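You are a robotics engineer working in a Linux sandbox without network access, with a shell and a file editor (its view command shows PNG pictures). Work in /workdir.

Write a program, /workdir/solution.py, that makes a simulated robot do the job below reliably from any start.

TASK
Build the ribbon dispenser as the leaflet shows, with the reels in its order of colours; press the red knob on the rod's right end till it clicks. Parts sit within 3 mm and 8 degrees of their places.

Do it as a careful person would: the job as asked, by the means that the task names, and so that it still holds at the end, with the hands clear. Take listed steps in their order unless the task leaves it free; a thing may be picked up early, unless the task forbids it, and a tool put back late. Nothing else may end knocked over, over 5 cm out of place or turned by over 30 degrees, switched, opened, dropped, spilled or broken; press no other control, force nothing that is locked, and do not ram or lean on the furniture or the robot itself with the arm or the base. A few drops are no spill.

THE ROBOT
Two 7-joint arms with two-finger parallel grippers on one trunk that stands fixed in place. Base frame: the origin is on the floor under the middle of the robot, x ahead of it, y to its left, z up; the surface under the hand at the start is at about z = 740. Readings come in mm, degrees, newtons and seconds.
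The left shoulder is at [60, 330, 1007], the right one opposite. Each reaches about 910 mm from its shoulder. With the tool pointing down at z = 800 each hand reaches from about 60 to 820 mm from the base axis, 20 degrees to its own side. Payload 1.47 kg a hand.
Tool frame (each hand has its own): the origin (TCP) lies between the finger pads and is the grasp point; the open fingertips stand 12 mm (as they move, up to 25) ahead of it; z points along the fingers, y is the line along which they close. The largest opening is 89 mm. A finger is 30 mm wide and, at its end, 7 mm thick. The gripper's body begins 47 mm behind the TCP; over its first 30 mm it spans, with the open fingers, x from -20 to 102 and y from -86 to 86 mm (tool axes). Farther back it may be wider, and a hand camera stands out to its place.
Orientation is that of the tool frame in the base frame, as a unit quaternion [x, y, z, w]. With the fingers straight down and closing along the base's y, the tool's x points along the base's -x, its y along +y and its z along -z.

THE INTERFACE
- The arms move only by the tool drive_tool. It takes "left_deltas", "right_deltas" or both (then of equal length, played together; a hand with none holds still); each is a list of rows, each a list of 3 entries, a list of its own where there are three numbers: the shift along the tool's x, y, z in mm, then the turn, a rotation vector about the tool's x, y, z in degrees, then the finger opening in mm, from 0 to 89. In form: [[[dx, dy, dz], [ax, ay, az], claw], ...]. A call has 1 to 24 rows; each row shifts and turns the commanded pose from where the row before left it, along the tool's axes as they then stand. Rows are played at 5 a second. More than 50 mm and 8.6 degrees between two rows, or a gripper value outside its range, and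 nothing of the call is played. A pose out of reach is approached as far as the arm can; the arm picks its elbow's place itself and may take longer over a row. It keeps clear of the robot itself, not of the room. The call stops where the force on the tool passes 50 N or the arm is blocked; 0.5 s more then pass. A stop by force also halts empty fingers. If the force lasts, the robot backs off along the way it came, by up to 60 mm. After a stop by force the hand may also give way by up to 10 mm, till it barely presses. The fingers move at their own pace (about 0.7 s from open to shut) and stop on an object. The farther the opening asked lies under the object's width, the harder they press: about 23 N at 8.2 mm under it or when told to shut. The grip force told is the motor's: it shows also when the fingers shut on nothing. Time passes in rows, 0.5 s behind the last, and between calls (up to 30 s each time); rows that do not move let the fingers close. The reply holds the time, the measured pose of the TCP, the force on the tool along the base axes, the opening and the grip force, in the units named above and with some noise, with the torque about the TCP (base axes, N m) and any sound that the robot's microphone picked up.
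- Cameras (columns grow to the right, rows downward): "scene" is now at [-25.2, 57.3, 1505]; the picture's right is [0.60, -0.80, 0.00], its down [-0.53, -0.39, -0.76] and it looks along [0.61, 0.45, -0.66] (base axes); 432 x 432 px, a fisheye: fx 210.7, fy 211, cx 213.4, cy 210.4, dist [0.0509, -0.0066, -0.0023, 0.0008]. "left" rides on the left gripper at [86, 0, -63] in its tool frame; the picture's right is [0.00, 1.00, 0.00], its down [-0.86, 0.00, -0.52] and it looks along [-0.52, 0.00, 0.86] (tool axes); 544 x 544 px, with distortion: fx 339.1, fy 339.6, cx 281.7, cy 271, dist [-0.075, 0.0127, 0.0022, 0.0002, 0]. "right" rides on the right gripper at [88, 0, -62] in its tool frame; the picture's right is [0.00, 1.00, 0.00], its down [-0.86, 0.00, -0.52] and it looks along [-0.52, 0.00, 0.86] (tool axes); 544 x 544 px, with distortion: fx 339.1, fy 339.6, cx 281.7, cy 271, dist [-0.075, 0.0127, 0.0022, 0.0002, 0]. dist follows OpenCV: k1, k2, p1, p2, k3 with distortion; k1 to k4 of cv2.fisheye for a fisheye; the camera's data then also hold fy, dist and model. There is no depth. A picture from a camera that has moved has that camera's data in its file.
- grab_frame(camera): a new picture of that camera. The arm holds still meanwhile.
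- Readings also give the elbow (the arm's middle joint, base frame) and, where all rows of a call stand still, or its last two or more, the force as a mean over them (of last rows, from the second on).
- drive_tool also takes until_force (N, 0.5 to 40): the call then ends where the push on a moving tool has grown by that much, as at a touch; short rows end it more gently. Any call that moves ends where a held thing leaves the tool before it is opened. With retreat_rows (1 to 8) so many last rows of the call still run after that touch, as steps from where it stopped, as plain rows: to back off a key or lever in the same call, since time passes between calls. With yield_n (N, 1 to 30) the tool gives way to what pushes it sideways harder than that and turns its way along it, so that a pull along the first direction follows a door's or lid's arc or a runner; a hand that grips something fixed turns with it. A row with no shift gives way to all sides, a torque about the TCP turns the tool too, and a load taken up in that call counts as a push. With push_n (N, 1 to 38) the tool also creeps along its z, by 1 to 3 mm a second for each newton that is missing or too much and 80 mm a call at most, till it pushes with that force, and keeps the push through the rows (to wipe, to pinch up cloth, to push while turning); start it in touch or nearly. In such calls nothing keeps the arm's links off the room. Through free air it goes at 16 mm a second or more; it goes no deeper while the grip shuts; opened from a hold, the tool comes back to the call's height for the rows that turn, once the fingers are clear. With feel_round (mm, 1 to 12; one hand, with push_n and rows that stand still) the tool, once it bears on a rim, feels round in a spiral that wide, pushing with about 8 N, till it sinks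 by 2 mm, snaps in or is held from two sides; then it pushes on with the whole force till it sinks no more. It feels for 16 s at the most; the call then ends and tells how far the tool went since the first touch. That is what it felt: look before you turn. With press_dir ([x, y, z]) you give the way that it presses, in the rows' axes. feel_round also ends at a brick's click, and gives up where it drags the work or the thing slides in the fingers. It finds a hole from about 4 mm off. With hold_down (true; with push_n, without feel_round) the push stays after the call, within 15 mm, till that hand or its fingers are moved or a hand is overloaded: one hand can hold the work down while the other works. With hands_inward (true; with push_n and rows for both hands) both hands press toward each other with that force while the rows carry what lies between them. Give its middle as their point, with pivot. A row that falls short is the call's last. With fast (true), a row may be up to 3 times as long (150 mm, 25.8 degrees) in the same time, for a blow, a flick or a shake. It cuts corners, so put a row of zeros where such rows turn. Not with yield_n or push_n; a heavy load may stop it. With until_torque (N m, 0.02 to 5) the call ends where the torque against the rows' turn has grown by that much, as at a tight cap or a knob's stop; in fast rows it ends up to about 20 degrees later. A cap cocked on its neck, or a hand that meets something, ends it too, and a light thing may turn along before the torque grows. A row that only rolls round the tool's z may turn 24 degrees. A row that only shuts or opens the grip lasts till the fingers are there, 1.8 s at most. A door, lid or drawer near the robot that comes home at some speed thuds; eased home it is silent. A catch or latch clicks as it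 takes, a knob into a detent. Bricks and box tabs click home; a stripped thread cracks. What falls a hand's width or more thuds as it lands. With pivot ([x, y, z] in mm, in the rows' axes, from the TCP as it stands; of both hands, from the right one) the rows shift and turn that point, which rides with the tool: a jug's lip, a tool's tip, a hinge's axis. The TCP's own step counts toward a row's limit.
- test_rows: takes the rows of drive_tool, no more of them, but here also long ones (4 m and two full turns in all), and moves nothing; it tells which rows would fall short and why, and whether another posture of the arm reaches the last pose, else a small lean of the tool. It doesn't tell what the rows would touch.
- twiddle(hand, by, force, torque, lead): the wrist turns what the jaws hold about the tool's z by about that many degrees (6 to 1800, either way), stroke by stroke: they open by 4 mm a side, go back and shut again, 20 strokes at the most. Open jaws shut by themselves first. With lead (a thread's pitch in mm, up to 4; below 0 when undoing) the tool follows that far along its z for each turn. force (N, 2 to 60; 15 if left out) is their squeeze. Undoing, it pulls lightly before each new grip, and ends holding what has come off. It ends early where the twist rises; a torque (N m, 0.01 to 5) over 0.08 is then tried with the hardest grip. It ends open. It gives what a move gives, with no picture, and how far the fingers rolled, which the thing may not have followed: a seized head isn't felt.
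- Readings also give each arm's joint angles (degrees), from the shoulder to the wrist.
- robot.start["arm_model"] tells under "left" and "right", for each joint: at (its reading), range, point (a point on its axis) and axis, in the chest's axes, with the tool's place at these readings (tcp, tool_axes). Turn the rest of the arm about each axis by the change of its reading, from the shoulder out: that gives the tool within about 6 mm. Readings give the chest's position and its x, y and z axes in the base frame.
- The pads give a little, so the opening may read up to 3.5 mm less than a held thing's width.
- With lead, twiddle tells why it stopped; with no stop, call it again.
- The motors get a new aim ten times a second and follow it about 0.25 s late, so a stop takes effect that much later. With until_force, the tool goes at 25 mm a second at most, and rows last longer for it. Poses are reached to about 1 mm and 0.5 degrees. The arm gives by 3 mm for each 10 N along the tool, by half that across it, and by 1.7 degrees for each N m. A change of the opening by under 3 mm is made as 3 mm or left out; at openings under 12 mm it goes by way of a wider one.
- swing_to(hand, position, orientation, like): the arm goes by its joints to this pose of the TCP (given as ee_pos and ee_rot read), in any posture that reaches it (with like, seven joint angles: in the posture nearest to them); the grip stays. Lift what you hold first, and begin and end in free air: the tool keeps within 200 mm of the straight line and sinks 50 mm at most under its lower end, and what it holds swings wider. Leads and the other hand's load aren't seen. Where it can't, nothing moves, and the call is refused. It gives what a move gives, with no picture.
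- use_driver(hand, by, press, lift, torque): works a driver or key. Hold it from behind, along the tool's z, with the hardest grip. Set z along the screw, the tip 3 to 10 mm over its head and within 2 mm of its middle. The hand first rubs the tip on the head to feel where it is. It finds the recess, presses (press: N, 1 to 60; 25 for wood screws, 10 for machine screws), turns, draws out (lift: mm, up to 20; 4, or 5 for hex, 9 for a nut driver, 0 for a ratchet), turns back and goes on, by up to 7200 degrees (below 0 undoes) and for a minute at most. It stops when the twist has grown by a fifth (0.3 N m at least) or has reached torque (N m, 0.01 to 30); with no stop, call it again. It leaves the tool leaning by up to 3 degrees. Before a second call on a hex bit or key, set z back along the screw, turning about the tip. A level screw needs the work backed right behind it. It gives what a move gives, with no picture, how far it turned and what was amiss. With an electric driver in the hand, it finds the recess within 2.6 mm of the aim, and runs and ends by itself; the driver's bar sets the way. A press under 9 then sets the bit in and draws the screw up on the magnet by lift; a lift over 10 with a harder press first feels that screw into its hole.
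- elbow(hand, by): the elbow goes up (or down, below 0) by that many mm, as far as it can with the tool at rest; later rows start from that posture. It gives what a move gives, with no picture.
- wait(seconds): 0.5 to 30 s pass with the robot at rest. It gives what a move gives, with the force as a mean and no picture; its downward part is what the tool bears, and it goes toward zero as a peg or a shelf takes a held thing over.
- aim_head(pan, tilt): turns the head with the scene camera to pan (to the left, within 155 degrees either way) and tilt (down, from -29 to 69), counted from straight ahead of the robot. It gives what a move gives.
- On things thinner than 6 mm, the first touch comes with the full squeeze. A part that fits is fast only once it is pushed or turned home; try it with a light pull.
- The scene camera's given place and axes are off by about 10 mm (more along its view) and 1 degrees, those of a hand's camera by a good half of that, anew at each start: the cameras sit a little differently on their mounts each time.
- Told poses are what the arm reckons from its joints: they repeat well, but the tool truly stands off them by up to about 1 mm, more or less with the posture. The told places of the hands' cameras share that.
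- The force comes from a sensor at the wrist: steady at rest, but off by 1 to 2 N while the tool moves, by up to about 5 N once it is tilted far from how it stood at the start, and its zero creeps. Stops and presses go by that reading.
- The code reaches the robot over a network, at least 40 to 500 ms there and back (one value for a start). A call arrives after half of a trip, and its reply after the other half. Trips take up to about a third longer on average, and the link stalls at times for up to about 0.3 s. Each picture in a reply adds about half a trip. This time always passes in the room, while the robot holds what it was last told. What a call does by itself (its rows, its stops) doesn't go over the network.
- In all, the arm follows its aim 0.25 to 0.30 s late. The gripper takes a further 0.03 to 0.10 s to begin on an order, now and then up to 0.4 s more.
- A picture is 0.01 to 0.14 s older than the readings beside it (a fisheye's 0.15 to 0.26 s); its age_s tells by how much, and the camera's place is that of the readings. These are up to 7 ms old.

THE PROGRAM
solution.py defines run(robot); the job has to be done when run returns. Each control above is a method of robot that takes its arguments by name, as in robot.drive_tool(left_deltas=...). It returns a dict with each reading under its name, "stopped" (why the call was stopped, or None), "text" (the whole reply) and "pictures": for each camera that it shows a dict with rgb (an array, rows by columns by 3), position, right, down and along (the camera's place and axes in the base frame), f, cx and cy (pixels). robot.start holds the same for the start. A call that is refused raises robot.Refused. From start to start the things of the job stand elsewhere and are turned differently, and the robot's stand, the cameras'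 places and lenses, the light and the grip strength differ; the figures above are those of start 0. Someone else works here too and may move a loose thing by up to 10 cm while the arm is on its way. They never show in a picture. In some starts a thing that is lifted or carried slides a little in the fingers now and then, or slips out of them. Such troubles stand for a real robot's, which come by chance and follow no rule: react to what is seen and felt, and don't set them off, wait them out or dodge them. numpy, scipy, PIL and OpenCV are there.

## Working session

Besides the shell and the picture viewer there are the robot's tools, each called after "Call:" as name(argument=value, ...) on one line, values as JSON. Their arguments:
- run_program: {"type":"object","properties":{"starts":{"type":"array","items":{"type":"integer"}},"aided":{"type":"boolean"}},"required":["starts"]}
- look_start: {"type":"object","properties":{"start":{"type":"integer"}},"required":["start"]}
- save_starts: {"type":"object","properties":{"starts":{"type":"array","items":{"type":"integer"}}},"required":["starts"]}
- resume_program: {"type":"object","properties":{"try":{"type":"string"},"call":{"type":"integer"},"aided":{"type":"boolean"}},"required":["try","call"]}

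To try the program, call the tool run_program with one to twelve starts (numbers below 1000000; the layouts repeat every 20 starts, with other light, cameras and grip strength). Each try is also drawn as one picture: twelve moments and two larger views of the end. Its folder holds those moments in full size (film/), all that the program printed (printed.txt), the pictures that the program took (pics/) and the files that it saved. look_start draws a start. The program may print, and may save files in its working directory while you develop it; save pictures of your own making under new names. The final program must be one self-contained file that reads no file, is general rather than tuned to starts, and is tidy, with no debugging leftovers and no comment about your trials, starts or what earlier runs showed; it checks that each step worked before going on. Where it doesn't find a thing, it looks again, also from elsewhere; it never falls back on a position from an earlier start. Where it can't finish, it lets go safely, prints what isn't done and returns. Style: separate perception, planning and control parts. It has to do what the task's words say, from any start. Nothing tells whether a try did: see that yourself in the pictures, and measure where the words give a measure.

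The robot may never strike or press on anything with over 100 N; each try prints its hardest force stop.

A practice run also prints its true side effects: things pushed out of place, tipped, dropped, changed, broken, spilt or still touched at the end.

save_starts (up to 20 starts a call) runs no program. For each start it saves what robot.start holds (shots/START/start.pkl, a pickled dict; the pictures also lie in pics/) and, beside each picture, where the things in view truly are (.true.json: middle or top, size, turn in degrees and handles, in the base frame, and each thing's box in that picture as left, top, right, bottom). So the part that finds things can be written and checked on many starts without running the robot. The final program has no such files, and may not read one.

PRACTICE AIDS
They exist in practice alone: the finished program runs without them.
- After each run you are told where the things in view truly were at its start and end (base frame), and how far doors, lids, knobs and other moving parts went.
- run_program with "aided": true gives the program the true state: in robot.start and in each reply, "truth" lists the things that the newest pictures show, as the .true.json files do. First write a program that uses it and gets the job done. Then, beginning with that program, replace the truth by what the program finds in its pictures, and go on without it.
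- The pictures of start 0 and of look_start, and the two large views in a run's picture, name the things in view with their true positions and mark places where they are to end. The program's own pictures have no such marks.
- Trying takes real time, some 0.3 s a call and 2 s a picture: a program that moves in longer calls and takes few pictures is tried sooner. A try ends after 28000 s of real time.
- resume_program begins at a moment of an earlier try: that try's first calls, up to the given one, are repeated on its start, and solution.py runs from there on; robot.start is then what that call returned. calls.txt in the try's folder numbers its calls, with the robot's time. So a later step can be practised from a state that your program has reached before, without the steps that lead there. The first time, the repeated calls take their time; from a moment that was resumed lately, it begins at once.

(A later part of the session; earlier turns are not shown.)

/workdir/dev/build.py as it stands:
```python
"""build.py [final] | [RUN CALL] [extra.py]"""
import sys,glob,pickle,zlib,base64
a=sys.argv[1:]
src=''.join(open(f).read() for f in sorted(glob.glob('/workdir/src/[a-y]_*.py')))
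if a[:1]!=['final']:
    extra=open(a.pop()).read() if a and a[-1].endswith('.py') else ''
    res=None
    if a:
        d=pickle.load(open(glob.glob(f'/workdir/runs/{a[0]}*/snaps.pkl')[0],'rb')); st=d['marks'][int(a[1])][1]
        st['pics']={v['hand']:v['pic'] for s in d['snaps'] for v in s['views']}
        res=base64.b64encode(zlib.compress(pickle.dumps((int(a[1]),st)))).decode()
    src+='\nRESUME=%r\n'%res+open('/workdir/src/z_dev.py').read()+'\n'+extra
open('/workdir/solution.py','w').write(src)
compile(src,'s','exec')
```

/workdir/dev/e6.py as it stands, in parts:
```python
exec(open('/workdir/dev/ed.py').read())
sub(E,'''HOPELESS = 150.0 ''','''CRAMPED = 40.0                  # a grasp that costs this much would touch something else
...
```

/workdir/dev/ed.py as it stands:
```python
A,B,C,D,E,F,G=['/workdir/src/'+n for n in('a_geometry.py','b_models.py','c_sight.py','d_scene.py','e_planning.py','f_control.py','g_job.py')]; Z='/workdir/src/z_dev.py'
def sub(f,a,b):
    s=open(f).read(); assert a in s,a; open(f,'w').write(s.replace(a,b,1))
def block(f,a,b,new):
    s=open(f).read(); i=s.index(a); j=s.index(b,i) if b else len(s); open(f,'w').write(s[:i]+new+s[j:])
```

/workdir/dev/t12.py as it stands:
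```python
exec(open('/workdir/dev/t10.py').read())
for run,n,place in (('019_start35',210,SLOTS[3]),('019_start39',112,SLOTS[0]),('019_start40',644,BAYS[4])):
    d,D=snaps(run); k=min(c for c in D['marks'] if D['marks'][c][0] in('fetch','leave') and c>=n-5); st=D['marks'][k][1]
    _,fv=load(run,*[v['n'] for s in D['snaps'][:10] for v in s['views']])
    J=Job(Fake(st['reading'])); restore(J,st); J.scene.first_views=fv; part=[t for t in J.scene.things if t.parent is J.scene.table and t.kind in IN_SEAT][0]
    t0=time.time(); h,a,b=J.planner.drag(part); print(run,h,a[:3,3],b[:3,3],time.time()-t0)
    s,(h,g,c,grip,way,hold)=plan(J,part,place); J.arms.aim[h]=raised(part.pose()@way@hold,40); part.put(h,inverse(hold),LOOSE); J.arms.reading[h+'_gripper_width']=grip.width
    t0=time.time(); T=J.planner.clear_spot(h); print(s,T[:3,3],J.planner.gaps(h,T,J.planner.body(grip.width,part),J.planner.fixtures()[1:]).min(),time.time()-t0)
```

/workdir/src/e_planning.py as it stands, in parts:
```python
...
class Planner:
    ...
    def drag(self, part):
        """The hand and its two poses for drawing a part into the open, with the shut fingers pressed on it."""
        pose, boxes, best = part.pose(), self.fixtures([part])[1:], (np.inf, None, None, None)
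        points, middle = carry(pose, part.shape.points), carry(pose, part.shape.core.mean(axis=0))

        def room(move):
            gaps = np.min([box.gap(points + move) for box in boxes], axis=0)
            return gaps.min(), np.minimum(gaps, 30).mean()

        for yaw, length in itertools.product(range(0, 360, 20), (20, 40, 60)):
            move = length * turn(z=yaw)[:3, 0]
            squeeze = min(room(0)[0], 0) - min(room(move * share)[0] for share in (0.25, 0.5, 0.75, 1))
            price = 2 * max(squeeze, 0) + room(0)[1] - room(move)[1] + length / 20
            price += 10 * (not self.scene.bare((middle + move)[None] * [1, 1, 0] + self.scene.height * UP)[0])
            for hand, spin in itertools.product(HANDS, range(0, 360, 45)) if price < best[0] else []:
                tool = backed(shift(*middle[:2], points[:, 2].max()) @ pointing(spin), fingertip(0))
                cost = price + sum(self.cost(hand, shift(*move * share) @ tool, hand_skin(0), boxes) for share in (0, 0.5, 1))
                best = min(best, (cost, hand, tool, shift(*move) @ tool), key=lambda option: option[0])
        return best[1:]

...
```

```bash
cd /workdir; python3 - <<'E'
exec(open('/workdir/dev/ed.py').read())
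sub(E,"room(move)[1] + length / 20","room(move)[1] + length / 60")
sub(E,"np.minimum(gaps, 30).mean()","np.minimum(gaps, 40).mean()")
sub(E,"(20, 40, 60)):","(25, 45, 65)):")
E
OMP_NUM_THREADS=1 python3 dev/t12.py | head -1; python3 dev/build.py dev/sab.py
```

```text
019_start35 left [566.65 -25.45 769.97] [547.5   -9.38 769.97] 3.5690276622772217
```

Call:
run_program(starts=[41,42,43,44,45,46,47,48,49,50,51,52], aided=true)

```text
start 41: the program ran to its end; ended at 3027 s after 1710 calls; force stops 0; side effects: none; picture: runs/020_start41/film.png
truly, at the start (base frame, mm): dispenser board middle [543.0, 64.0, 750.0], turned -71.0 degrees; end cheek middle [414.0, -155.0, 771.0], turned 6.0 degrees; reel divider middle [375.0, -144.0, 771.0], turned 6.0 degrees; reel divider middle [450.0, -136.0, 771.0], turned 6.0 degrees; reel divider middle [488.0, -131.0, 771.0], turned 6.0 degrees; reel divider middle [563.0, -123.0, 771.0], turned 6.0 degrees; end cheek middle [527.0, -142.0, 771.0], turned 6.0 degrees; ribbon reel middle [571.0, 263.0, 778.0], turned -10.0 degrees; ribbon reel middle [412.0, 292.0, 778.0], turned 170.0 degrees; ribbon reel middle [625.0, 254.0, 778.0], turned 170.0 degrees; ribbon reel middle [518.0, 273.0, 778.0], turned 170.0 degrees; ribbon reel middle [465.0, 282.0, 778.0], turned 170.0 degrees; reel rod middle [417.0, 101.0, 764.0], turned -166.0 degrees; guide bar middle [356.0, 83.0, 764.0], turned -166.0 degrees; rod knob middle [387.0, 90.0, 759.0], turned -166.0 degrees; upright holder middle [469.0, -134.0, 747.0], turned 6.0 degrees
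truly, at the end (base frame, mm): 
truly, parts that move: teal mailer right inner wall turns from 90 (shut) to 0 (open) degrees: -0 at the start, -0 to -0 on the way, -0 at the end
Stopped: the divider can't be got into its place. Not done: 2 x divider, 5 x reel, 1 x rod, 1 x knob, 1 x bar, the knob's click.
[1710 3027] end real 3977 cpu 555

start 42: the program ran to its end; ended at 2096 s after 1236 calls; force stops 0; side effects: none; picture: runs/020_start42/film.png
truly, at the start (base frame, mm): dispenser board middle [480.0, -6.0, 750.0], turned 52.0 degrees; end cheek middle [293.0, -220.0, 771.0], turned -9.0 degrees; reel divider middle [257.0, -199.0, 771.0], turned -9.0 degrees; reel divider middle [333.0, -211.0, 771.0], turned -9.0 degrees; reel divider middle [370.0, -217.0, 771.0], turned -9.0 degrees; reel divider middle [445.0, -228.0, 771.0], turned -9.0 degrees; end cheek middle [405.0, -237.0, 771.0], turned -9.0 degrees; ribbon reel middle [520.0, 202.0, 778.0], turned -10.0 degrees; ribbon reel middle [360.0, 229.0, 778.0], turned 170.0 degrees; ribbon reel middle [573.0, 193.0, 778.0], turned 170.0 degrees; ribbon reel middle [467.0, 211.0, 778.0], turned 170.0 degrees; ribbon reel middle [414.0, 220.0, 778.0], turned 170.0 degrees; reel rod middle [320.0, 5.0, 764.0], turned -170.0 degrees; guide bar middle [257.0, -9.0, 764.0], turned -170.0 degrees; rod knob middle [289.0, -3.0, 759.0], turned -170.0 degrees; reel holder middle [467.0, 211.0, 747.0], turned -10.0 degrees
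truly, at the end (base frame, mm): dispenser board middle [481.0, -9.0, 750.0], turned -90.0 degrees; end cheek middle [477.0, -88.0, 771.0], turned -90.0 degrees; reel divider middle [492.0, 36.0, 771.0], turned 90.0 degrees; reel divider middle [492.0, 6.0, 771.0], turned 90.0 degrees; reel divider middle [492.0, -25.0, 771.0], turned 90.0 degrees; reel divider middle [492.0, -56.0, 771.0], turned 90.0 degrees; end cheek middle [477.0, 69.0, 771.0], turned -90.0 degrees; ribbon reel middle [492.0, 51.0, 784.0], turned 180.0 degrees; ribbon reel middle [492.0, 21.0, 784.0], turned 180.0 degrees; ribbon reel middle [492.0, -9.0, 784.0], turned 0.0 degrees; ribbon reel middle [492.0, -40.0, 784.0], turned 0.0 degrees; ribbon reel middle [491.0, -71.0, 784.0], turned 0.0 degrees; reel rod middle [492.0, -7.0, 784.0], turned 180.0 degrees; guide bar middle [258.0, -9.0, 764.0], turned -170.0 degrees; rod knob middle [381.0, 100.0, 751.0], turned -118.0 degrees; bobbin middle [302.0, -470.0, 759.0], turned 90.0 degrees
truly, parts that move: teal mailer lid turns from 90 (shut) to 0 (open) degrees: -0 at the start, -0 to -0 on the way, -0 at the end; teal mailer right inner wall turns from 90 (shut) to 0 (open) degrees: -0 at the start, -0 to -0 on the way, -0 at the end; teal mailer right outer wall turns from 90 (shut) to 0 (open) degrees: -0 at the start, -0 to -0 on the way, -0 at the end; teal mailer right lid wing turns from 90 (shut) to 0 (open) degrees: 0 at the start, 0 to 0 on the way, 0 at the end
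Stopped: the right hand can't get to where it is needed. Not done: 1 x knob, 1 x bar, the knob's click.
[1236 2096] end real 3197 cpu 366

start 43: the program ran to its end; ended at 1699 s after 889 calls; force stops 0; side effects: none; picture: runs/020_start43/film.png
truly, at the start (base frame, mm): dispenser board middle [534.0, 140.0, 750.0], turned -179.0 degrees; end cheek middle [406.0, -115.0, 771.0], turned -19.0 degrees; reel divider middle [375.0, -88.0, 771.0], turned -19.0 degrees; reel divider middle [447.0, -113.0, 771.0], turned -19.0 degrees; reel divider middle [483.0, -125.0, 771.0], turned -19.0 degrees; reel divider middle [555.0, -149.0, 771.0], turned -19.0 degrees; end cheek middle [514.0, -151.0, 771.0], turned -19.0 degrees; ribbon reel middle [541.0, 306.0, 778.0], turned 17.0 degrees; ribbon reel middle [386.0, 258.0, 778.0], turned -163.0 degrees; ribbon reel middle [593.0, 322.0, 778.0], turned -163.0 degrees; ribbon reel middle [490.0, 290.0, 778.0], turned -163.0 degrees; ribbon reel middle [438.0, 274.0, 778.0], turned -163.0 degrees; reel rod middle [388.0, 86.0, 764.0], turned 168.0 degrees; guide bar middle [325.0, 97.0, 764.0], turned 168.0 degrees; rod knob middle [356.0, 90.0, 759.0], turned 168.0 degrees; upright holder middle [465.0, -119.0, 747.0], turned -19.0 degrees
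truly, at the end (base frame, mm): dispenser board middle [503.0, 120.0, 750.0], turned -90.0 degrees; end cheek middle [500.0, 43.0, 771.0], turned -90.0 degrees; reel divider middle [514.0, 166.0, 771.0], turned 90.0 degrees; reel divider middle [514.0, 135.0, 771.0], turned 90.0 degrees; reel divider middle [515.0, 105.0, 771.0], turned 90.0 degrees; reel divider middle [515.0, 74.0, 771.0], turned 90.0 degrees; end cheek middle [499.0, 198.0, 771.0], turned -90.0 degrees; ribbon reel middle [514.0, 180.0, 784.0], turned -180.0 degrees; ribbon reel middle [514.0, 149.0, 784.0], turned 0.0 degrees; ribbon reel middle [514.0, 119.0, 784.0], turned -179.0 degrees; ribbon reel middle [514.0, 88.0, 784.0], turned 0.0 degrees; ribbon reel middle [515.0, 58.0, 784.0], turned -180.0 degrees; reel rod middle [514.0, 123.0, 784.0], turned 180.0 degrees; guide bar middle [472.0, 121.0, 767.0], turned 0.0 degrees; rod knob middle [514.0, 29.0, 784.0], turned 180.0 degrees; bobbin middle [352.0, -370.0, 759.0], turned 90.0 degrees
truly, parts that move: teal mailer right inner wall turns from 90 (shut) to 0 (open) degrees: -0 at the start, -0 to -0 on the way, -0 at the end; teal mailer right back ear turns from 90 (shut) to 0 (open) degrees: 0 at the start, 0 to 0 on the way, 0 at the end; teal mailer right lid wing turns from 90 (shut) to 0 (open) degrees: 0 at the start, 0 to 0 on the way, 0 at the end
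[889 1699] end real 2706 cpu 268

start 44: the program ran to its end; ended at 1286 s after 596 calls; force stops 0; side effects: none; picture: runs/020_start44/film.png
truly, at the start (base frame, mm): dispenser board middle [490.0, 156.0, 750.0], turned -28.0 degrees; end cheek middle [315.0, -103.0, 771.0], turned 3.0 degrees; reel divider middle [277.0, -90.0, 771.0], turned 3.0 degrees; reel divider middle [353.0, -86.0, 771.0], turned 3.0 degrees; reel divider middle [391.0, -84.0, 771.0], turned 3.0 degrees; reel divider middle [466.0, -80.0, 771.0], turned 3.0 degrees; end cheek middle [429.0, -97.0, 771.0], turned 3.0 degrees; ribbon reel middle [480.0, 335.0, 778.0], turned -18.0 degrees; ribbon reel middle [325.0, 384.0, 778.0], turned 163.0 degrees; ribbon reel middle [531.0, 319.0, 778.0], turned 162.0 degrees; ribbon reel middle [428.0, 351.0, 778.0], turned 162.0 degrees; ribbon reel middle [377.0, 367.0, 778.0], turned 162.0 degrees; reel rod middle [311.0, 121.0, 764.0], turned -170.0 degrees; guide bar middle [248.0, 107.0, 764.0], turned -170.0 degrees; rod knob middle [280.0, 112.0, 759.0], turned -170.0 degrees; upright holder middle [372.0, -85.0, 747.0], turned 3.0 degrees
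truly, at the end (base frame, mm): dispenser board middle [473.0, 135.0, 750.0], turned -90.0 degrees; end cheek middle [470.0, 58.0, 771.0], turned -90.0 degrees; reel divider middle [485.0, 151.0, 771.0], turned -90.0 degrees; reel divider middle [485.0, 120.0, 771.0], turned -90.0 degrees; reel divider middle [485.0, 89.0, 771.0], turned -90.0 degrees; end cheek middle [470.0, 213.0, 771.0], turned -90.0 degrees; ribbon reel middle [484.0, 196.0, 784.0], turned -180.0 degrees; ribbon reel middle [484.0, 165.0, 784.0], turned 0.0 degrees; ribbon reel middle [484.0, 136.0, 784.0], turned 0.0 degrees; ribbon reel middle [485.0, 104.0, 784.0], turned -180.0 degrees; ribbon reel middle [485.0, 73.0, 784.0], turned -180.0 degrees; guide bar middle [596.0, -101.0, 747.0], turned -180.0 degrees; upright holder middle [374.0, -84.0, 747.0], turned 3.0 degrees; thimble middle [292.0, -440.0, 751.0], turned 90.0 degrees; sewing tray middle [432.0, -210.0, 754.0], turned 0.0 degrees; baby t-shirt middle [480.0, -465.0, 763.0], its own corners (two of the hem, then the upper outer ends) [[536.0, -513.0, 775.0], [384.0, -515.0, 742.0], [466.0, -369.0, 741.0], [555.0, -496.0, 767.0]], the middle of its top edge [546.0, -510.0, 742.0], 25% lying open
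truly, parts that move: teal mailer right inner wall turns from 90 (shut) to 0 (open) degrees: -0 at the start, -0 to -0 on the way, -0 at the end; teal mailer right lid wing turns from 90 (shut) to 0 (open) degrees: 0 at the start, 0 to 0 on the way, 0 at the end
Stopped: 407.9141505087946 is not a number from -400 to 400. Not done: 1 x bar.
[596 1286] end real 1981 cpu 161

start 45: the program ran to its end; ended at 1578 s after 923 calls; force stops 0; side effects: none; picture: runs/020_start45/film.png
truly, at the start (base frame, mm): dispenser board middle [496.0, 69.0, 750.0], turned 84.0 degrees; end cheek middle [400.0, -172.0, 771.0], turned -6.0 degrees; reel divider middle [364.0, -153.0, 771.0], turned -6.0 degrees; reel divider middle [440.0, -162.0, 771.0], turned -6.0 degrees; reel divider middle [477.0, -166.0, 771.0], turned -6.0 degrees; reel divider middle [553.0, -174.0, 771.0], turned -6.0 degrees; end cheek middle [514.0, -185.0, 771.0], turned -6.0 degrees; ribbon reel middle [509.0, 214.0, 778.0], turned -4.0 degrees; ribbon reel middle [347.0, 226.0, 778.0], turned 176.0 degrees; ribbon reel middle [562.0, 209.0, 778.0], turned 176.0 degrees; ribbon reel middle [455.0, 218.0, 778.0], turned 176.0 degrees; ribbon reel middle [401.0, 222.0, 778.0], turned 176.0 degrees; reel rod middle [381.0, 17.0, 764.0], turned -170.0 degrees; guide bar middle [319.0, 2.0, 764.0], turned -170.0 degrees; rod knob middle [350.0, 8.0, 759.0], turned -170.0 degrees; upright holder middle [459.0, -164.0, 747.0], turned -6.0 degrees
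truly, at the end (base frame, mm): dispenser board middle [496.0, 68.0, 750.0], turned -90.0 degrees; end cheek middle [491.0, -9.0, 771.0], turned -90.0 degrees; reel divider middle [507.0, 84.0, 771.0], turned 90.0 degrees; reel divider middle [507.0, 53.0, 771.0], turned 90.0 degrees; reel divider middle [554.0, -174.0, 771.0], turned -6.0 degrees; ribbon reel middle [509.0, 214.0, 778.0], turned -69.0 degrees; ribbon reel middle [347.0, 226.0, 778.0], turned -102.0 degrees; ribbon reel middle [562.0, 209.0, 778.0], turned -94.0 degrees; ribbon reel middle [455.0, 218.0, 778.0], turned -101.0 degrees; ribbon reel middle [401.0, 222.0, 778.0], turned -101.0 degrees; reel rod middle [381.0, 17.0, 764.0], turned -170.0 degrees; guide bar middle [319.0, 2.0, 764.0], turned -170.0 degrees; rod knob middle [350.0, 8.0, 759.0], turned -170.0 degrees; bobbin middle [352.0, -420.0, 759.0], turned 90.0 degrees; teal mailer right outer wall middle [397.0, 449.0, 741.0], turned to -0.0 degrees (shut 90.0, open 0.0); teal mailer right inner wall middle [397.0, 388.0, 741.0], turned to -0.0 degrees (shut 90.0, open 0.0)
truly, parts that move: teal mailer right outer wall turns from 90 (shut) to 0 (open) degrees: -0 at the start, -0 to -0 on the way, -0 at the end; teal mailer right wall top turns from 90 (shut) to 0 (open) degrees: -0 at the start, -0 to -0 on the way, -0 at the end; teal mailer right lid wing turns from 90 (shut) to 0 (open) degrees: 0 at the start, 0 to 0 on the way, 0 at the end; teal mailer right inner wall turns from 90 (shut) to 0 (open) degrees: -0 at the start, -0 to -0 on the way, -0 at the end
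Stopped: the divider is not to be seen. Not done: 2 x divider, 5 x reel, 1 x rod, 1 x knob, 1 x bar, the knob's click.
[923 1578] end real 2664 cpu 325

start 46: the program ran to its end; ended at 1892 s after 1144 calls; force stops 0; side effects: ribbon upright on the floor; picture: runs/020_start46/film.png
truly, at the start (base frame, mm): dispenser board middle [645.0, 24.0, 750.0], turned -74.0 degrees; end cheek middle [475.0, -171.0, 771.0], turned -15.0 degrees; reel divider middle [442.0, -147.0, 771.0], turned -15.0 degrees; reel divider middle [515.0, -166.0, 771.0], turned -15.0 degrees; reel divider middle [552.0, -176.0, 771.0], turned -15.0 degrees; reel divider middle [625.0, -196.0, 771.0], turned -15.0 degrees; end cheek middle [585.0, -201.0, 771.0], turned -15.0 degrees; ribbon reel middle [616.0, 226.0, 778.0], turned 0.0 degrees; ribbon reel middle [454.0, 227.0, 778.0], turned 180.0 degrees; ribbon reel middle [670.0, 226.0, 778.0], turned 180.0 degrees; ribbon reel middle [562.0, 226.0, 778.0], turned 180.0 degrees; ribbon reel middle [508.0, 227.0, 778.0], turned 180.0 degrees; reel rod middle [526.0, 56.0, 764.0], turned -172.0 degrees; guide bar middle [463.0, 44.0, 764.0], turned -172.0 degrees; rod knob middle [495.0, 48.0, 759.0], turned -172.0 degrees; reel holder middle [562.0, 226.0, 747.0], turned 0.0 degrees
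truly, at the end (base frame, mm): dispenser board middle [614.0, 23.0, 750.0], turned -82.0 degrees; reel divider middle [442.0, -147.0, 771.0], turned -15.0 degrees; reel divider middle [515.0, -166.0, 771.0], turned -15.0 degrees; reel divider middle [552.0, -176.0, 771.0], turned -15.0 degrees; reel divider middle [626.0, -195.0, 771.0], turned -15.0 degrees; ribbon reel middle [616.0, 226.0, 778.0], turned 0.0 degrees; ribbon reel middle [454.0, 227.0, 778.0], turned 180.0 degrees; ribbon reel middle [670.0, 226.0, 778.0], turned 180.0 degrees; ribbon reel middle [562.0, 226.0, 778.0], turned 180.0 degrees; ribbon reel middle [508.0, 227.0, 778.0], turned 180.0 degrees; reel rod middle [526.0, 56.0, 764.0], turned -172.0 degrees; guide bar middle [463.0, 44.0, 764.0], turned -172.0 degrees; bobbin middle [452.0, -420.0, 759.0], turned 90.0 degrees; teal mailer right front ear middle [424.0, 460.0, 741.0], turned to -0.0 degrees (shut 90.0, open 0.0); thimble middle [442.0, -540.0, 751.0], turned 90.0 degrees; teal mailer right wall top middle [497.0, 418.0, 741.0], turned to -0.0 degrees (shut 90.0, open 0.0)
truly, parts that move: teal mailer right front ear turns from 90 (shut) to 0 (open) degrees: -0 at the start, -0 to -0 on the way, -0 at the end; teal mailer right inner wall turns from 90 (shut) to 0 (open) degrees: -0 at the start, -0 to -0 on the way, -0 at the end; teal mailer right wall top turns from 90 (shut) to 0 (open) degrees: -0 at the start, -0 to -0 on the way, -0 at the end; teal mailer right lid wing turns from 90 (shut) to 0 (open) degrees: 0 at the start, 0 to 0 on the way, 0 at the end; teal mailer lid turns from 90 (shut) to 0 (open) degrees: -0 at the start, -0 to -0 on the way, -0 at the end; teal mailer right back ear turns from 90 (shut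) to 0 (open) degrees: 0 at the start, 0 to 0 on the way, 0 at the end
Stopped: the left hand can't get to where it is needed. Not done: 1 x cheek, 4 x divider, 5 x reel, 1 x rod, 1 x knob, 1 x bar, the knob's click.
[1144 1892] end real 2796 cpu 349

start 47: the program ran to its end; ended at 3629 s after 1777 calls; force stops 1, the hardest at 50 N; side effects: none; picture: runs/020_start47/film.png
truly, at the start (base frame, mm): dispenser board middle [470.0, -11.0, 750.0], turned 60.0 degrees; end cheek middle [320.0, -192.0, 771.0], turned -6.0 degrees; reel divider middle [284.0, -173.0, 771.0], turned -6.0 degrees; reel divider middle [360.0, -181.0, 771.0], turned -6.0 degrees; reel divider middle [398.0, -185.0, 771.0], turned -6.0 degrees; reel divider middle [473.0, -192.0, 771.0], turned -6.0 degrees; end cheek middle [434.0, -203.0, 771.0], turned -6.0 degrees; ribbon reel middle [431.0, 149.0, 778.0], turned -4.0 degrees; ribbon reel middle [269.0, 161.0, 778.0], turned 176.0 degrees; ribbon reel middle [485.0, 144.0, 778.0], turned 176.0 degrees; ribbon reel middle [377.0, 153.0, 778.0], turned 176.0 degrees; ribbon reel middle [323.0, 157.0, 778.0], turned 176.0 degrees; reel rod middle [332.0, -1.0, 764.0], turned -178.0 degrees; guide bar middle [268.0, -5.0, 764.0], turned -178.0 degrees; rod knob middle [300.0, -5.0, 759.0], turned -178.0 degrees; sewing tray middle [432.0, -360.0, 754.0], turned 0.0 degrees
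truly, at the end (base frame, mm): dispenser board middle [470.0, -15.0, 750.0], turned -90.0 degrees; end cheek middle [466.0, -93.0, 771.0], turned -90.0 degrees; reel divider middle [482.0, -31.0, 771.0], turned -90.0 degrees; reel divider middle [482.0, -61.0, 771.0], turned 90.0 degrees; end cheek middle [467.0, 63.0, 771.0], turned -90.0 degrees; ribbon reel middle [481.0, 46.0, 784.0], turned 180.0 degrees; ribbon reel middle [481.0, 17.0, 784.0], turned 180.0 degrees; ribbon reel middle [481.0, -15.0, 784.0], turned 180.0 degrees; ribbon reel middle [481.0, -46.0, 784.0], turned 180.0 degrees; ribbon reel middle [481.0, -76.0, 784.0], turned 180.0 degrees; reel rod middle [482.0, -9.0, 784.0], turned 0.0 degrees; guide bar middle [268.0, -5.0, 764.0], turned -179.0 degrees; bobbin middle [302.0, -470.0, 759.0], turned 90.0 degrees; teal mailer right outer wall middle [347.0, 399.0, 741.0], turned to -0.0 degrees (shut 90.0, open 0.0); teal mailer right back ear middle [419.0, 410.0, 741.0], turned to 0.0 degrees (shut 90.0, open 0.0); sewing tray middle [432.0, -360.0, 754.0], turned 0.0 degrees
truly, parts that move: teal mailer lid turns from 90 (shut) to 0 (open) degrees: -0 at the start, -0 to -0 on the way, -0 at the end; teal mailer right inner wall turns from 90 (shut) to 0 (open) degrees: -0 at the start, -0 to -0 on the way, -0 at the end; teal mailer right back ear turns from 90 (shut) to 0 (open) degrees: 0 at the start, 0 to 0 on the way, 0 at the end; teal mailer right outer wall turns from 90 (shut) to 0 (open) degrees: -0 at the start, -0 to -0 on the way, -0 at the end; teal mailer right wall top turns from 90 (shut) to 0 (open) degrees: -0 at the start, -0 to -0 on the way, -0 at the end; teal mailer left outer wall turns from 90 (shut) to 0 (open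) degrees: -0 at the start, -0 to -0 on the way, -0 at the end; teal mailer right lid wing turns from 90 (shut) to 0 (open) degrees: 0 at the start, 0 to 0 on the way, 0 at the end
Stopped: the knob lies where it can't be gripped. Not done: 1 x knob, 1 x bar, the knob's click.
[1777 3629] end real 5131 cpu 772

start 48: the program ran to its end; ended at 486 s after 280 calls; force stops 0; side effects: none; picture: runs/020_start48/film.png
truly, at the start (base frame, mm): dispenser board middle [539.0, -49.0, 750.0], turned -99.0 degrees; end cheek middle [440.0, -252.0, 771.0], turned -11.0 degrees; reel divider middle [406.0, -230.0, 771.0], turned -11.0 degrees; reel divider middle [480.0, -245.0, 771.0], turned -11.0 degrees; reel divider middle [518.0, -252.0, 771.0], turned -11.0 degrees; reel divider middle [592.0, -267.0, 771.0], turned -11.0 degrees; end cheek middle [552.0, -275.0, 771.0], turned -11.0 degrees; ribbon reel middle [529.0, 128.0, 778.0], turned -10.0 degrees; ribbon reel middle [369.0, 156.0, 778.0], turned 170.0 degrees; ribbon reel middle [582.0, 119.0, 778.0], turned 170.0 degrees; ribbon reel middle [476.0, 137.0, 778.0], turned 170.0 degrees; ribbon reel middle [423.0, 146.0, 778.0], turned 170.0 degrees; reel rod middle [372.0, -47.0, 764.0], turned 178.0 degrees; guide bar middle [308.0, -48.0, 764.0], turned 178.0 degrees; rod knob middle [340.0, -49.0, 759.0], turned 178.0 degrees; reel holder middle [476.0, 137.0, 747.0], turned -10.0 degrees
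truly, at the end (base frame, mm): dispenser board middle [538.0, -46.0, 750.0], turned -99.0 degrees; end cheek middle [522.0, -122.0, 771.0], turned -99.0 degrees; reel divider middle [556.0, -2.0, 771.0], turned -99.0 degrees; reel divider middle [439.0, -21.0, 767.0], turned 33.0 degrees; reel divider middle [519.0, -253.0, 771.0], turned -13.0 degrees; reel divider middle [593.0, -269.0, 771.0], turned -13.0 degrees; end cheek middle [546.0, 31.0, 771.0], turned -99.0 degrees; ribbon reel middle [529.0, 128.0, 778.0], turned -10.0 degrees; ribbon reel middle [369.0, 156.0, 778.0], turned 170.0 degrees; ribbon reel middle [582.0, 119.0, 778.0], turned 170.0 degrees; ribbon reel middle [476.0, 137.0, 778.0], turned 170.0 degrees; ribbon reel middle [423.0, 146.0, 778.0], turned 170.0 degrees; reel rod middle [372.0, -47.0, 764.0], turned 178.0 degrees; guide bar middle [308.0, -48.0, 764.0], turned 178.0 degrees; rod knob middle [340.0, -49.0, 759.0], turned 178.0 degrees; teal mailer middle [397.0, 455.0, 741.0], turned -90.0 degrees
truly, parts that move: teal mailer back wall turns from 90 (shut) to 0 (open) degrees: -0 at the start, -0 to -0 on the way, -0 at the end; teal mailer right wall top turns from 90 (shut) to 0 (open) degrees: -0 at the start, -0 to -0 on the way, -0 at the end; teal mailer right inner wall turns from 90 (shut) to 0 (open) degrees: -0 at the start, -0 to -0 on the way, -0 at the end
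Stopped: the right hand can't get to where it is needed. Not done: 3 x divider, 5 x reel, 1 x rod, 1 x knob, 1 x bar, the knob's click.
[280 486] end real 996 cpu 56

start 49: the program ran to its end; ended at 3532 s after 1952 calls; force stops 0; side effects: none; picture: runs/020_start49/film.png
truly, at the start (base frame, mm): dispenser board middle [479.0, 35.0, 750.0], turned 161.0 degrees; end cheek middle [414.0, -195.0, 771.0], turned -5.0 degrees; reel divider middle [377.0, -177.0, 771.0], turned -5.0 degrees; reel divider middle [453.0, -184.0, 771.0], turned -5.0 degrees; reel divider middle [491.0, -187.0, 771.0], turned -5.0 degrees; reel divider middle [567.0, -194.0, 771.0], turned -5.0 degrees; end cheek middle [527.0, -205.0, 771.0], turned -5.0 degrees; ribbon reel middle [455.0, 178.0, 778.0], turned -14.0 degrees; ribbon reel middle [297.0, 217.0, 778.0], turned 166.0 degrees; ribbon reel middle [507.0, 164.0, 778.0], turned 166.0 degrees; ribbon reel middle [402.0, 191.0, 778.0], turned 166.0 degrees; ribbon reel middle [350.0, 204.0, 778.0], turned 166.0 degrees; reel rod middle [328.0, -25.0, 764.0], turned -168.0 degrees; guide bar middle [266.0, -41.0, 764.0], turned -168.0 degrees; rod knob middle [297.0, -34.0, 759.0], turned -168.0 degrees; reel holder middle [402.0, 191.0, 747.0], turned -14.0 degrees
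truly, at the end (base frame, mm): dispenser board middle [486.0, 10.0, 750.0], turned -89.0 degrees; end cheek middle [483.0, -68.0, 771.0], turned -89.0 degrees; reel divider middle [496.0, 57.0, 771.0], turned 91.0 degrees; reel divider middle [497.0, 25.0, 771.0], turned 91.0 degrees; ribbon reel middle [496.0, 71.0, 784.0], turned -179.0 degrees; ribbon reel middle [496.0, 41.0, 784.0], turned -179.0 degrees; ribbon reel middle [497.0, 11.0, 784.0], turned -179.0 degrees; ribbon reel middle [497.0, -20.0, 784.0], turned -179.0 degrees; ribbon reel middle [497.0, -50.0, 784.0], turned -179.0 degrees; reel rod middle [497.0, 16.0, 783.0], turned -179.0 degrees; guide bar middle [266.0, -41.0, 764.0], turned -168.0 degrees; rod knob middle [280.0, -169.0, 751.0], turned 90.0 degrees; bobbin middle [302.0, -470.0, 759.0], turned 90.0 degrees; teal mailer right outer wall middle [347.0, 399.0, 741.0], turned to -0.0 degrees (shut 90.0, open 0.0); teal mailer right back ear middle [419.0, 410.0, 741.0], turned to 0.0 degrees (shut 90.0, open 0.0); sewing tray middle [432.0, -360.0, 754.0], turned 0.0 degrees
truly, parts that move: teal mailer right inner wall turns from 90 (shut) to 0 (open) degrees: -0 at the start, -0 to -0 on the way, -0 at the end; teal mailer right back ear turns from 90 (shut) to 0 (open) degrees: 0 at the start, 0 to 0 on the way, 0 at the end; teal mailer right outer wall turns from 90 (shut) to 0 (open) degrees: -0 at the start, -0 to -0 on the way, -0 at the end; teal mailer right lid wing turns from 90 (shut) to 0 (open) degrees: 0 at the start, 0 to 0 on the way, 0 at the end
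Stopped: the right hand can't get to where it is needed. Not done: 1 x knob, 1 x bar, the knob's click.
[1952 3532] end real 5097 cpu 505

start 50: the program ran to its end; ended at 1471 s after 805 calls; force stops 0; side effects: none; picture: runs/020_start50/film.png
truly, at the start (base frame, mm): dispenser board middle [652.0, 121.0, 750.0], turned -95.0 degrees; end cheek middle [577.0, -79.0, 771.0], turned -14.0 degrees; reel divider middle [544.0, -55.0, 771.0], turned -14.0 degrees; reel divider middle [618.0, -74.0, 771.0], turned -14.0 degrees; reel divider middle [655.0, -83.0, 771.0], turned -14.0 degrees; reel divider middle [728.0, -101.0, 771.0], turned -14.0 degrees; end cheek middle [688.0, -107.0, 771.0], turned -14.0 degrees; ribbon reel middle [607.0, 354.0, 778.0], turned 3.0 degrees; ribbon reel middle [445.0, 345.0, 778.0], turned -177.0 degrees; ribbon reel middle [661.0, 357.0, 778.0], turned -177.0 degrees; ribbon reel middle [553.0, 351.0, 778.0], turned -177.0 degrees; ribbon reel middle [499.0, 348.0, 778.0], turned -177.0 degrees; reel rod middle [481.0, 157.0, 764.0], turned -180.0 degrees; guide bar middle [417.0, 154.0, 764.0], turned -180.0 degrees; rod knob middle [449.0, 154.0, 759.0], turned -180.0 degrees; sewing tray middle [582.0, -210.0, 754.0], turned 0.0 degrees
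truly, at the end (base frame, mm): dispenser board middle [593.0, 103.0, 750.0], turned -67.0 degrees; end cheek middle [620.0, 30.0, 771.0], turned -67.0 degrees; reel divider middle [585.0, 149.0, 771.0], turned 113.0 degrees; reel divider middle [597.0, 121.0, 771.0], turned -67.0 degrees; reel divider middle [609.0, 93.0, 771.0], turned -67.0 degrees; reel divider middle [622.0, 64.0, 771.0], turned -67.0 degrees; end cheek middle [559.0, 172.0, 771.0], turned -67.0 degrees; ribbon reel middle [580.0, 162.0, 784.0], turned -157.0 degrees; ribbon reel middle [592.0, 134.0, 784.0], turned -157.0 degrees; ribbon reel middle [604.0, 106.0, 784.0], turned -157.0 degrees; ribbon reel middle [615.0, 78.0, 784.0], turned -157.0 degrees; ribbon reel middle [628.0, 49.0, 784.0], turned 23.0 degrees; reel rod middle [602.0, 109.0, 783.0], turned -157.0 degrees; guide bar middle [565.0, 89.0, 767.0], turned -157.0 degrees; rod knob middle [639.0, 23.0, 783.0], turned -157.0 degrees; thimble middle [442.0, -440.0, 751.0], turned 90.0 degrees
truly, parts that move: teal mailer right front ear turns from 90 (shut) to 0 (open) degrees: -0 at the start, -0 to -0 on the way, -0 at the end; teal mailer right inner wall turns from 90 (shut) to 0 (open) degrees: -0 at the start, -0 to -0 on the way, -0 at the end
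[805 1471] end real 2280 cpu 218

start 51: the program ran to its end; ended at 3464 s after 1767 calls; force stops 0; side effects: none; picture: runs/020_start51/film.png
truly, at the start (base frame, mm): dispenser board middle [588.0, -108.0, 750.0], turned 28.0 degrees; end cheek middle [482.0, -301.0, 771.0], turned 7.0 degrees; reel divider middle [442.0, -291.0, 771.0], turned 7.0 degrees; reel divider middle [518.0, -282.0, 771.0], turned 7.0 degrees; reel divider middle [555.0, -277.0, 771.0], turned 7.0 degrees; reel divider middle [631.0, -267.0, 771.0], turned 7.0 degrees; end cheek middle [595.0, -287.0, 771.0], turned 7.0 degrees; ribbon reel middle [595.0, 146.0, 778.0], turned -7.0 degrees; ribbon reel middle [435.0, 166.0, 778.0], turned 173.0 degrees; ribbon reel middle [649.0, 139.0, 778.0], turned 173.0 degrees; ribbon reel middle [542.0, 152.0, 778.0], turned 173.0 degrees; ribbon reel middle [488.0, 159.0, 778.0], turned 173.0 degrees; reel rod middle [443.0, -49.0, 764.0], turned -175.0 degrees; guide bar middle [380.0, -57.0, 764.0], turned -175.0 degrees; rod knob middle [411.0, -54.0, 759.0], turned -175.0 degrees; reel holder middle [542.0, 152.0, 747.0], turned -7.0 degrees
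truly, at the end (base frame, mm): dispenser board middle [542.0, -73.0, 750.0], turned -90.0 degrees; end cheek middle [539.0, -150.0, 771.0], turned -90.0 degrees; reel divider middle [554.0, -57.0, 771.0], turned -90.0 degrees; reel divider middle [554.0, -88.0, 771.0], turned -90.0 degrees; reel divider middle [554.0, -119.0, 771.0], turned 90.0 degrees; ribbon reel middle [554.0, -12.0, 784.0], turned 180.0 degrees; ribbon reel middle [553.0, -42.0, 784.0], turned -180.0 degrees; ribbon reel middle [553.0, -74.0, 784.0], turned -180.0 degrees; ribbon reel middle [553.0, -105.0, 784.0], turned 19.0 degrees; ribbon reel middle [554.0, -136.0, 784.0], turned -180.0 degrees; reel rod middle [554.0, -65.0, 784.0], turned 180.0 degrees; guide bar middle [379.0, -57.0, 764.0], turned -175.0 degrees; rod knob middle [319.0, -144.0, 751.0], turned 91.0 degrees; teal mailer front wall middle [373.0, 455.0, 741.0], turned to 0.0 degrees (shut 90.0, open 0.0); bobbin middle [402.0, -520.0, 759.0], turned 90.0 degrees; teal mailer right front ear middle [374.0, 360.0, 741.0], turned to -0.0 degrees (shut 90.0, open 0.0)
truly, parts that move: teal mailer right wall top turns from 90 (shut) to 0 (open) degrees: -0 at the start, -0 to -0 on the way, -0 at the end; teal mailer front wall turns from 90 (shut) to 0 (open) degrees: 0 at the start, 0 to 0 on the way, 0 at the end; teal mailer right front ear turns from 90 (shut) to 0 (open) degrees: -0 at the start, -0 to -0 on the way, -0 at the end
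Stopped: the right hand can't get to where it is needed. Not done: 1 x knob, 1 x bar, the knob's click.
[1767 3464] end real 4660 cpu 556

start 52: the program ran to its end; ended at 1220 s after 619 calls; force stops 0; side effects: none; picture: runs/020_start52/film.png
truly, at the start (base frame, mm): dispenser board middle [543.0, 75.0, 750.0], turned -79.0 degrees; end cheek middle [452.0, -155.0, 771.0], turned 22.0 degrees; reel divider middle [411.0, -155.0, 771.0], turned 22.0 degrees; reel divider middle [482.0, -127.0, 771.0], turned 22.0 degrees; reel divider middle [517.0, -113.0, 771.0], turned 22.0 degrees; reel divider middle [588.0, -85.0, 771.0], turned 22.0 degrees; end cheek middle [558.0, -113.0, 771.0], turned 22.0 degrees; ribbon reel middle [529.0, 276.0, 778.0], turned -5.0 degrees; ribbon reel middle [368.0, 291.0, 778.0], turned 175.0 degrees; ribbon reel middle [583.0, 272.0, 778.0], turned 175.0 degrees; ribbon reel middle [476.0, 281.0, 778.0], turned 175.0 degrees; ribbon reel middle [422.0, 286.0, 778.0], turned 175.0 degrees; reel rod middle [420.0, 105.0, 764.0], turned 175.0 degrees; guide bar middle [356.0, 108.0, 764.0], turned 175.0 degrees; rod knob middle [388.0, 105.0, 759.0], turned 175.0 degrees; upright holder middle [499.0, -120.0, 747.0], turned 22.0 degrees
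truly, at the end (base frame, mm): dispenser board middle [546.0, 75.0, 750.0], turned -79.0 degrees; end cheek middle [556.0, -2.0, 771.0], turned -80.0 degrees; reel divider middle [548.0, 123.0, 771.0], turned -79.0 degrees; reel divider middle [554.0, 92.0, 771.0], turned -79.0 degrees; reel divider middle [560.0, 62.0, 771.0], turned -79.0 degrees; reel divider middle [565.0, 31.0, 771.0], turned -79.0 degrees; end cheek middle [528.0, 151.0, 771.0], turned -79.0 degrees; ribbon reel middle [545.0, 137.0, 784.0], turned -169.0 degrees; ribbon reel middle [551.0, 107.0, 784.0], turned -169.0 degrees; ribbon reel middle [557.0, 77.0, 784.0], turned -42.0 degrees; ribbon reel middle [562.0, 46.0, 784.0], turned 11.0 degrees; ribbon reel middle [568.0, 16.0, 784.0], turned 11.0 degrees; reel rod middle [556.0, 79.0, 783.0], turned -170.0 degrees; guide bar middle [515.0, 69.0, 767.0], turned 11.0 degrees; rod knob middle [573.0, -13.0, 783.0], turned 13.0 degrees; bobbin middle [402.0, -370.0, 759.0], turned 90.0 degrees
[619 1220] end real 1949 cpu 166
```

```bash
cd /workdir; ls; ls src dev; wc src/*
```

```text
data
dev
pics
runs
shots
solution.py
src
src_v1
src_v2
src_v3
src_v4
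start0
dev:
ba.py
base.py
build.py
cal1_0.pkl
cal1_1.pkl
cal2_1.pkl
cal_left.pkl
cal_right.pkl
cam.py
ctl0.py
e1.py
e2.py
e3.py
e4.py
e5.py
e6.py
ed.py
ends.py
fit0.py
fit1.py
fit2.py
fit3.py
fitcore.py
lg.sh
lib.py
margins.py
mont.py
q.py
sab.py
slides.py
snap.py
t1.py
t10.py
t11.py
t12.py
t2.py
t3.py
t4.py
t5.py
t6.py
t7.py
t8.py
t9.py

src:
a_geometry.py
b_models.py
c_sight.py
d_scene.py
e_planning.py
f_control.py
g_job.py
z_dev.py
   107    356   2862 src/a_geometry.py
   263   1714  12376 src/b_models.py
   289   1648  13608 src/c_sight.py
   491   2940  25037 src/d_scene.py
   464   3316  25043 src/e_planning.py
   144    780   6995 src/f_control.py
   616   3404  31371 src/g_job.py
   109    893   7654 src/z_dev.py
  2483  15051 124946 total
```

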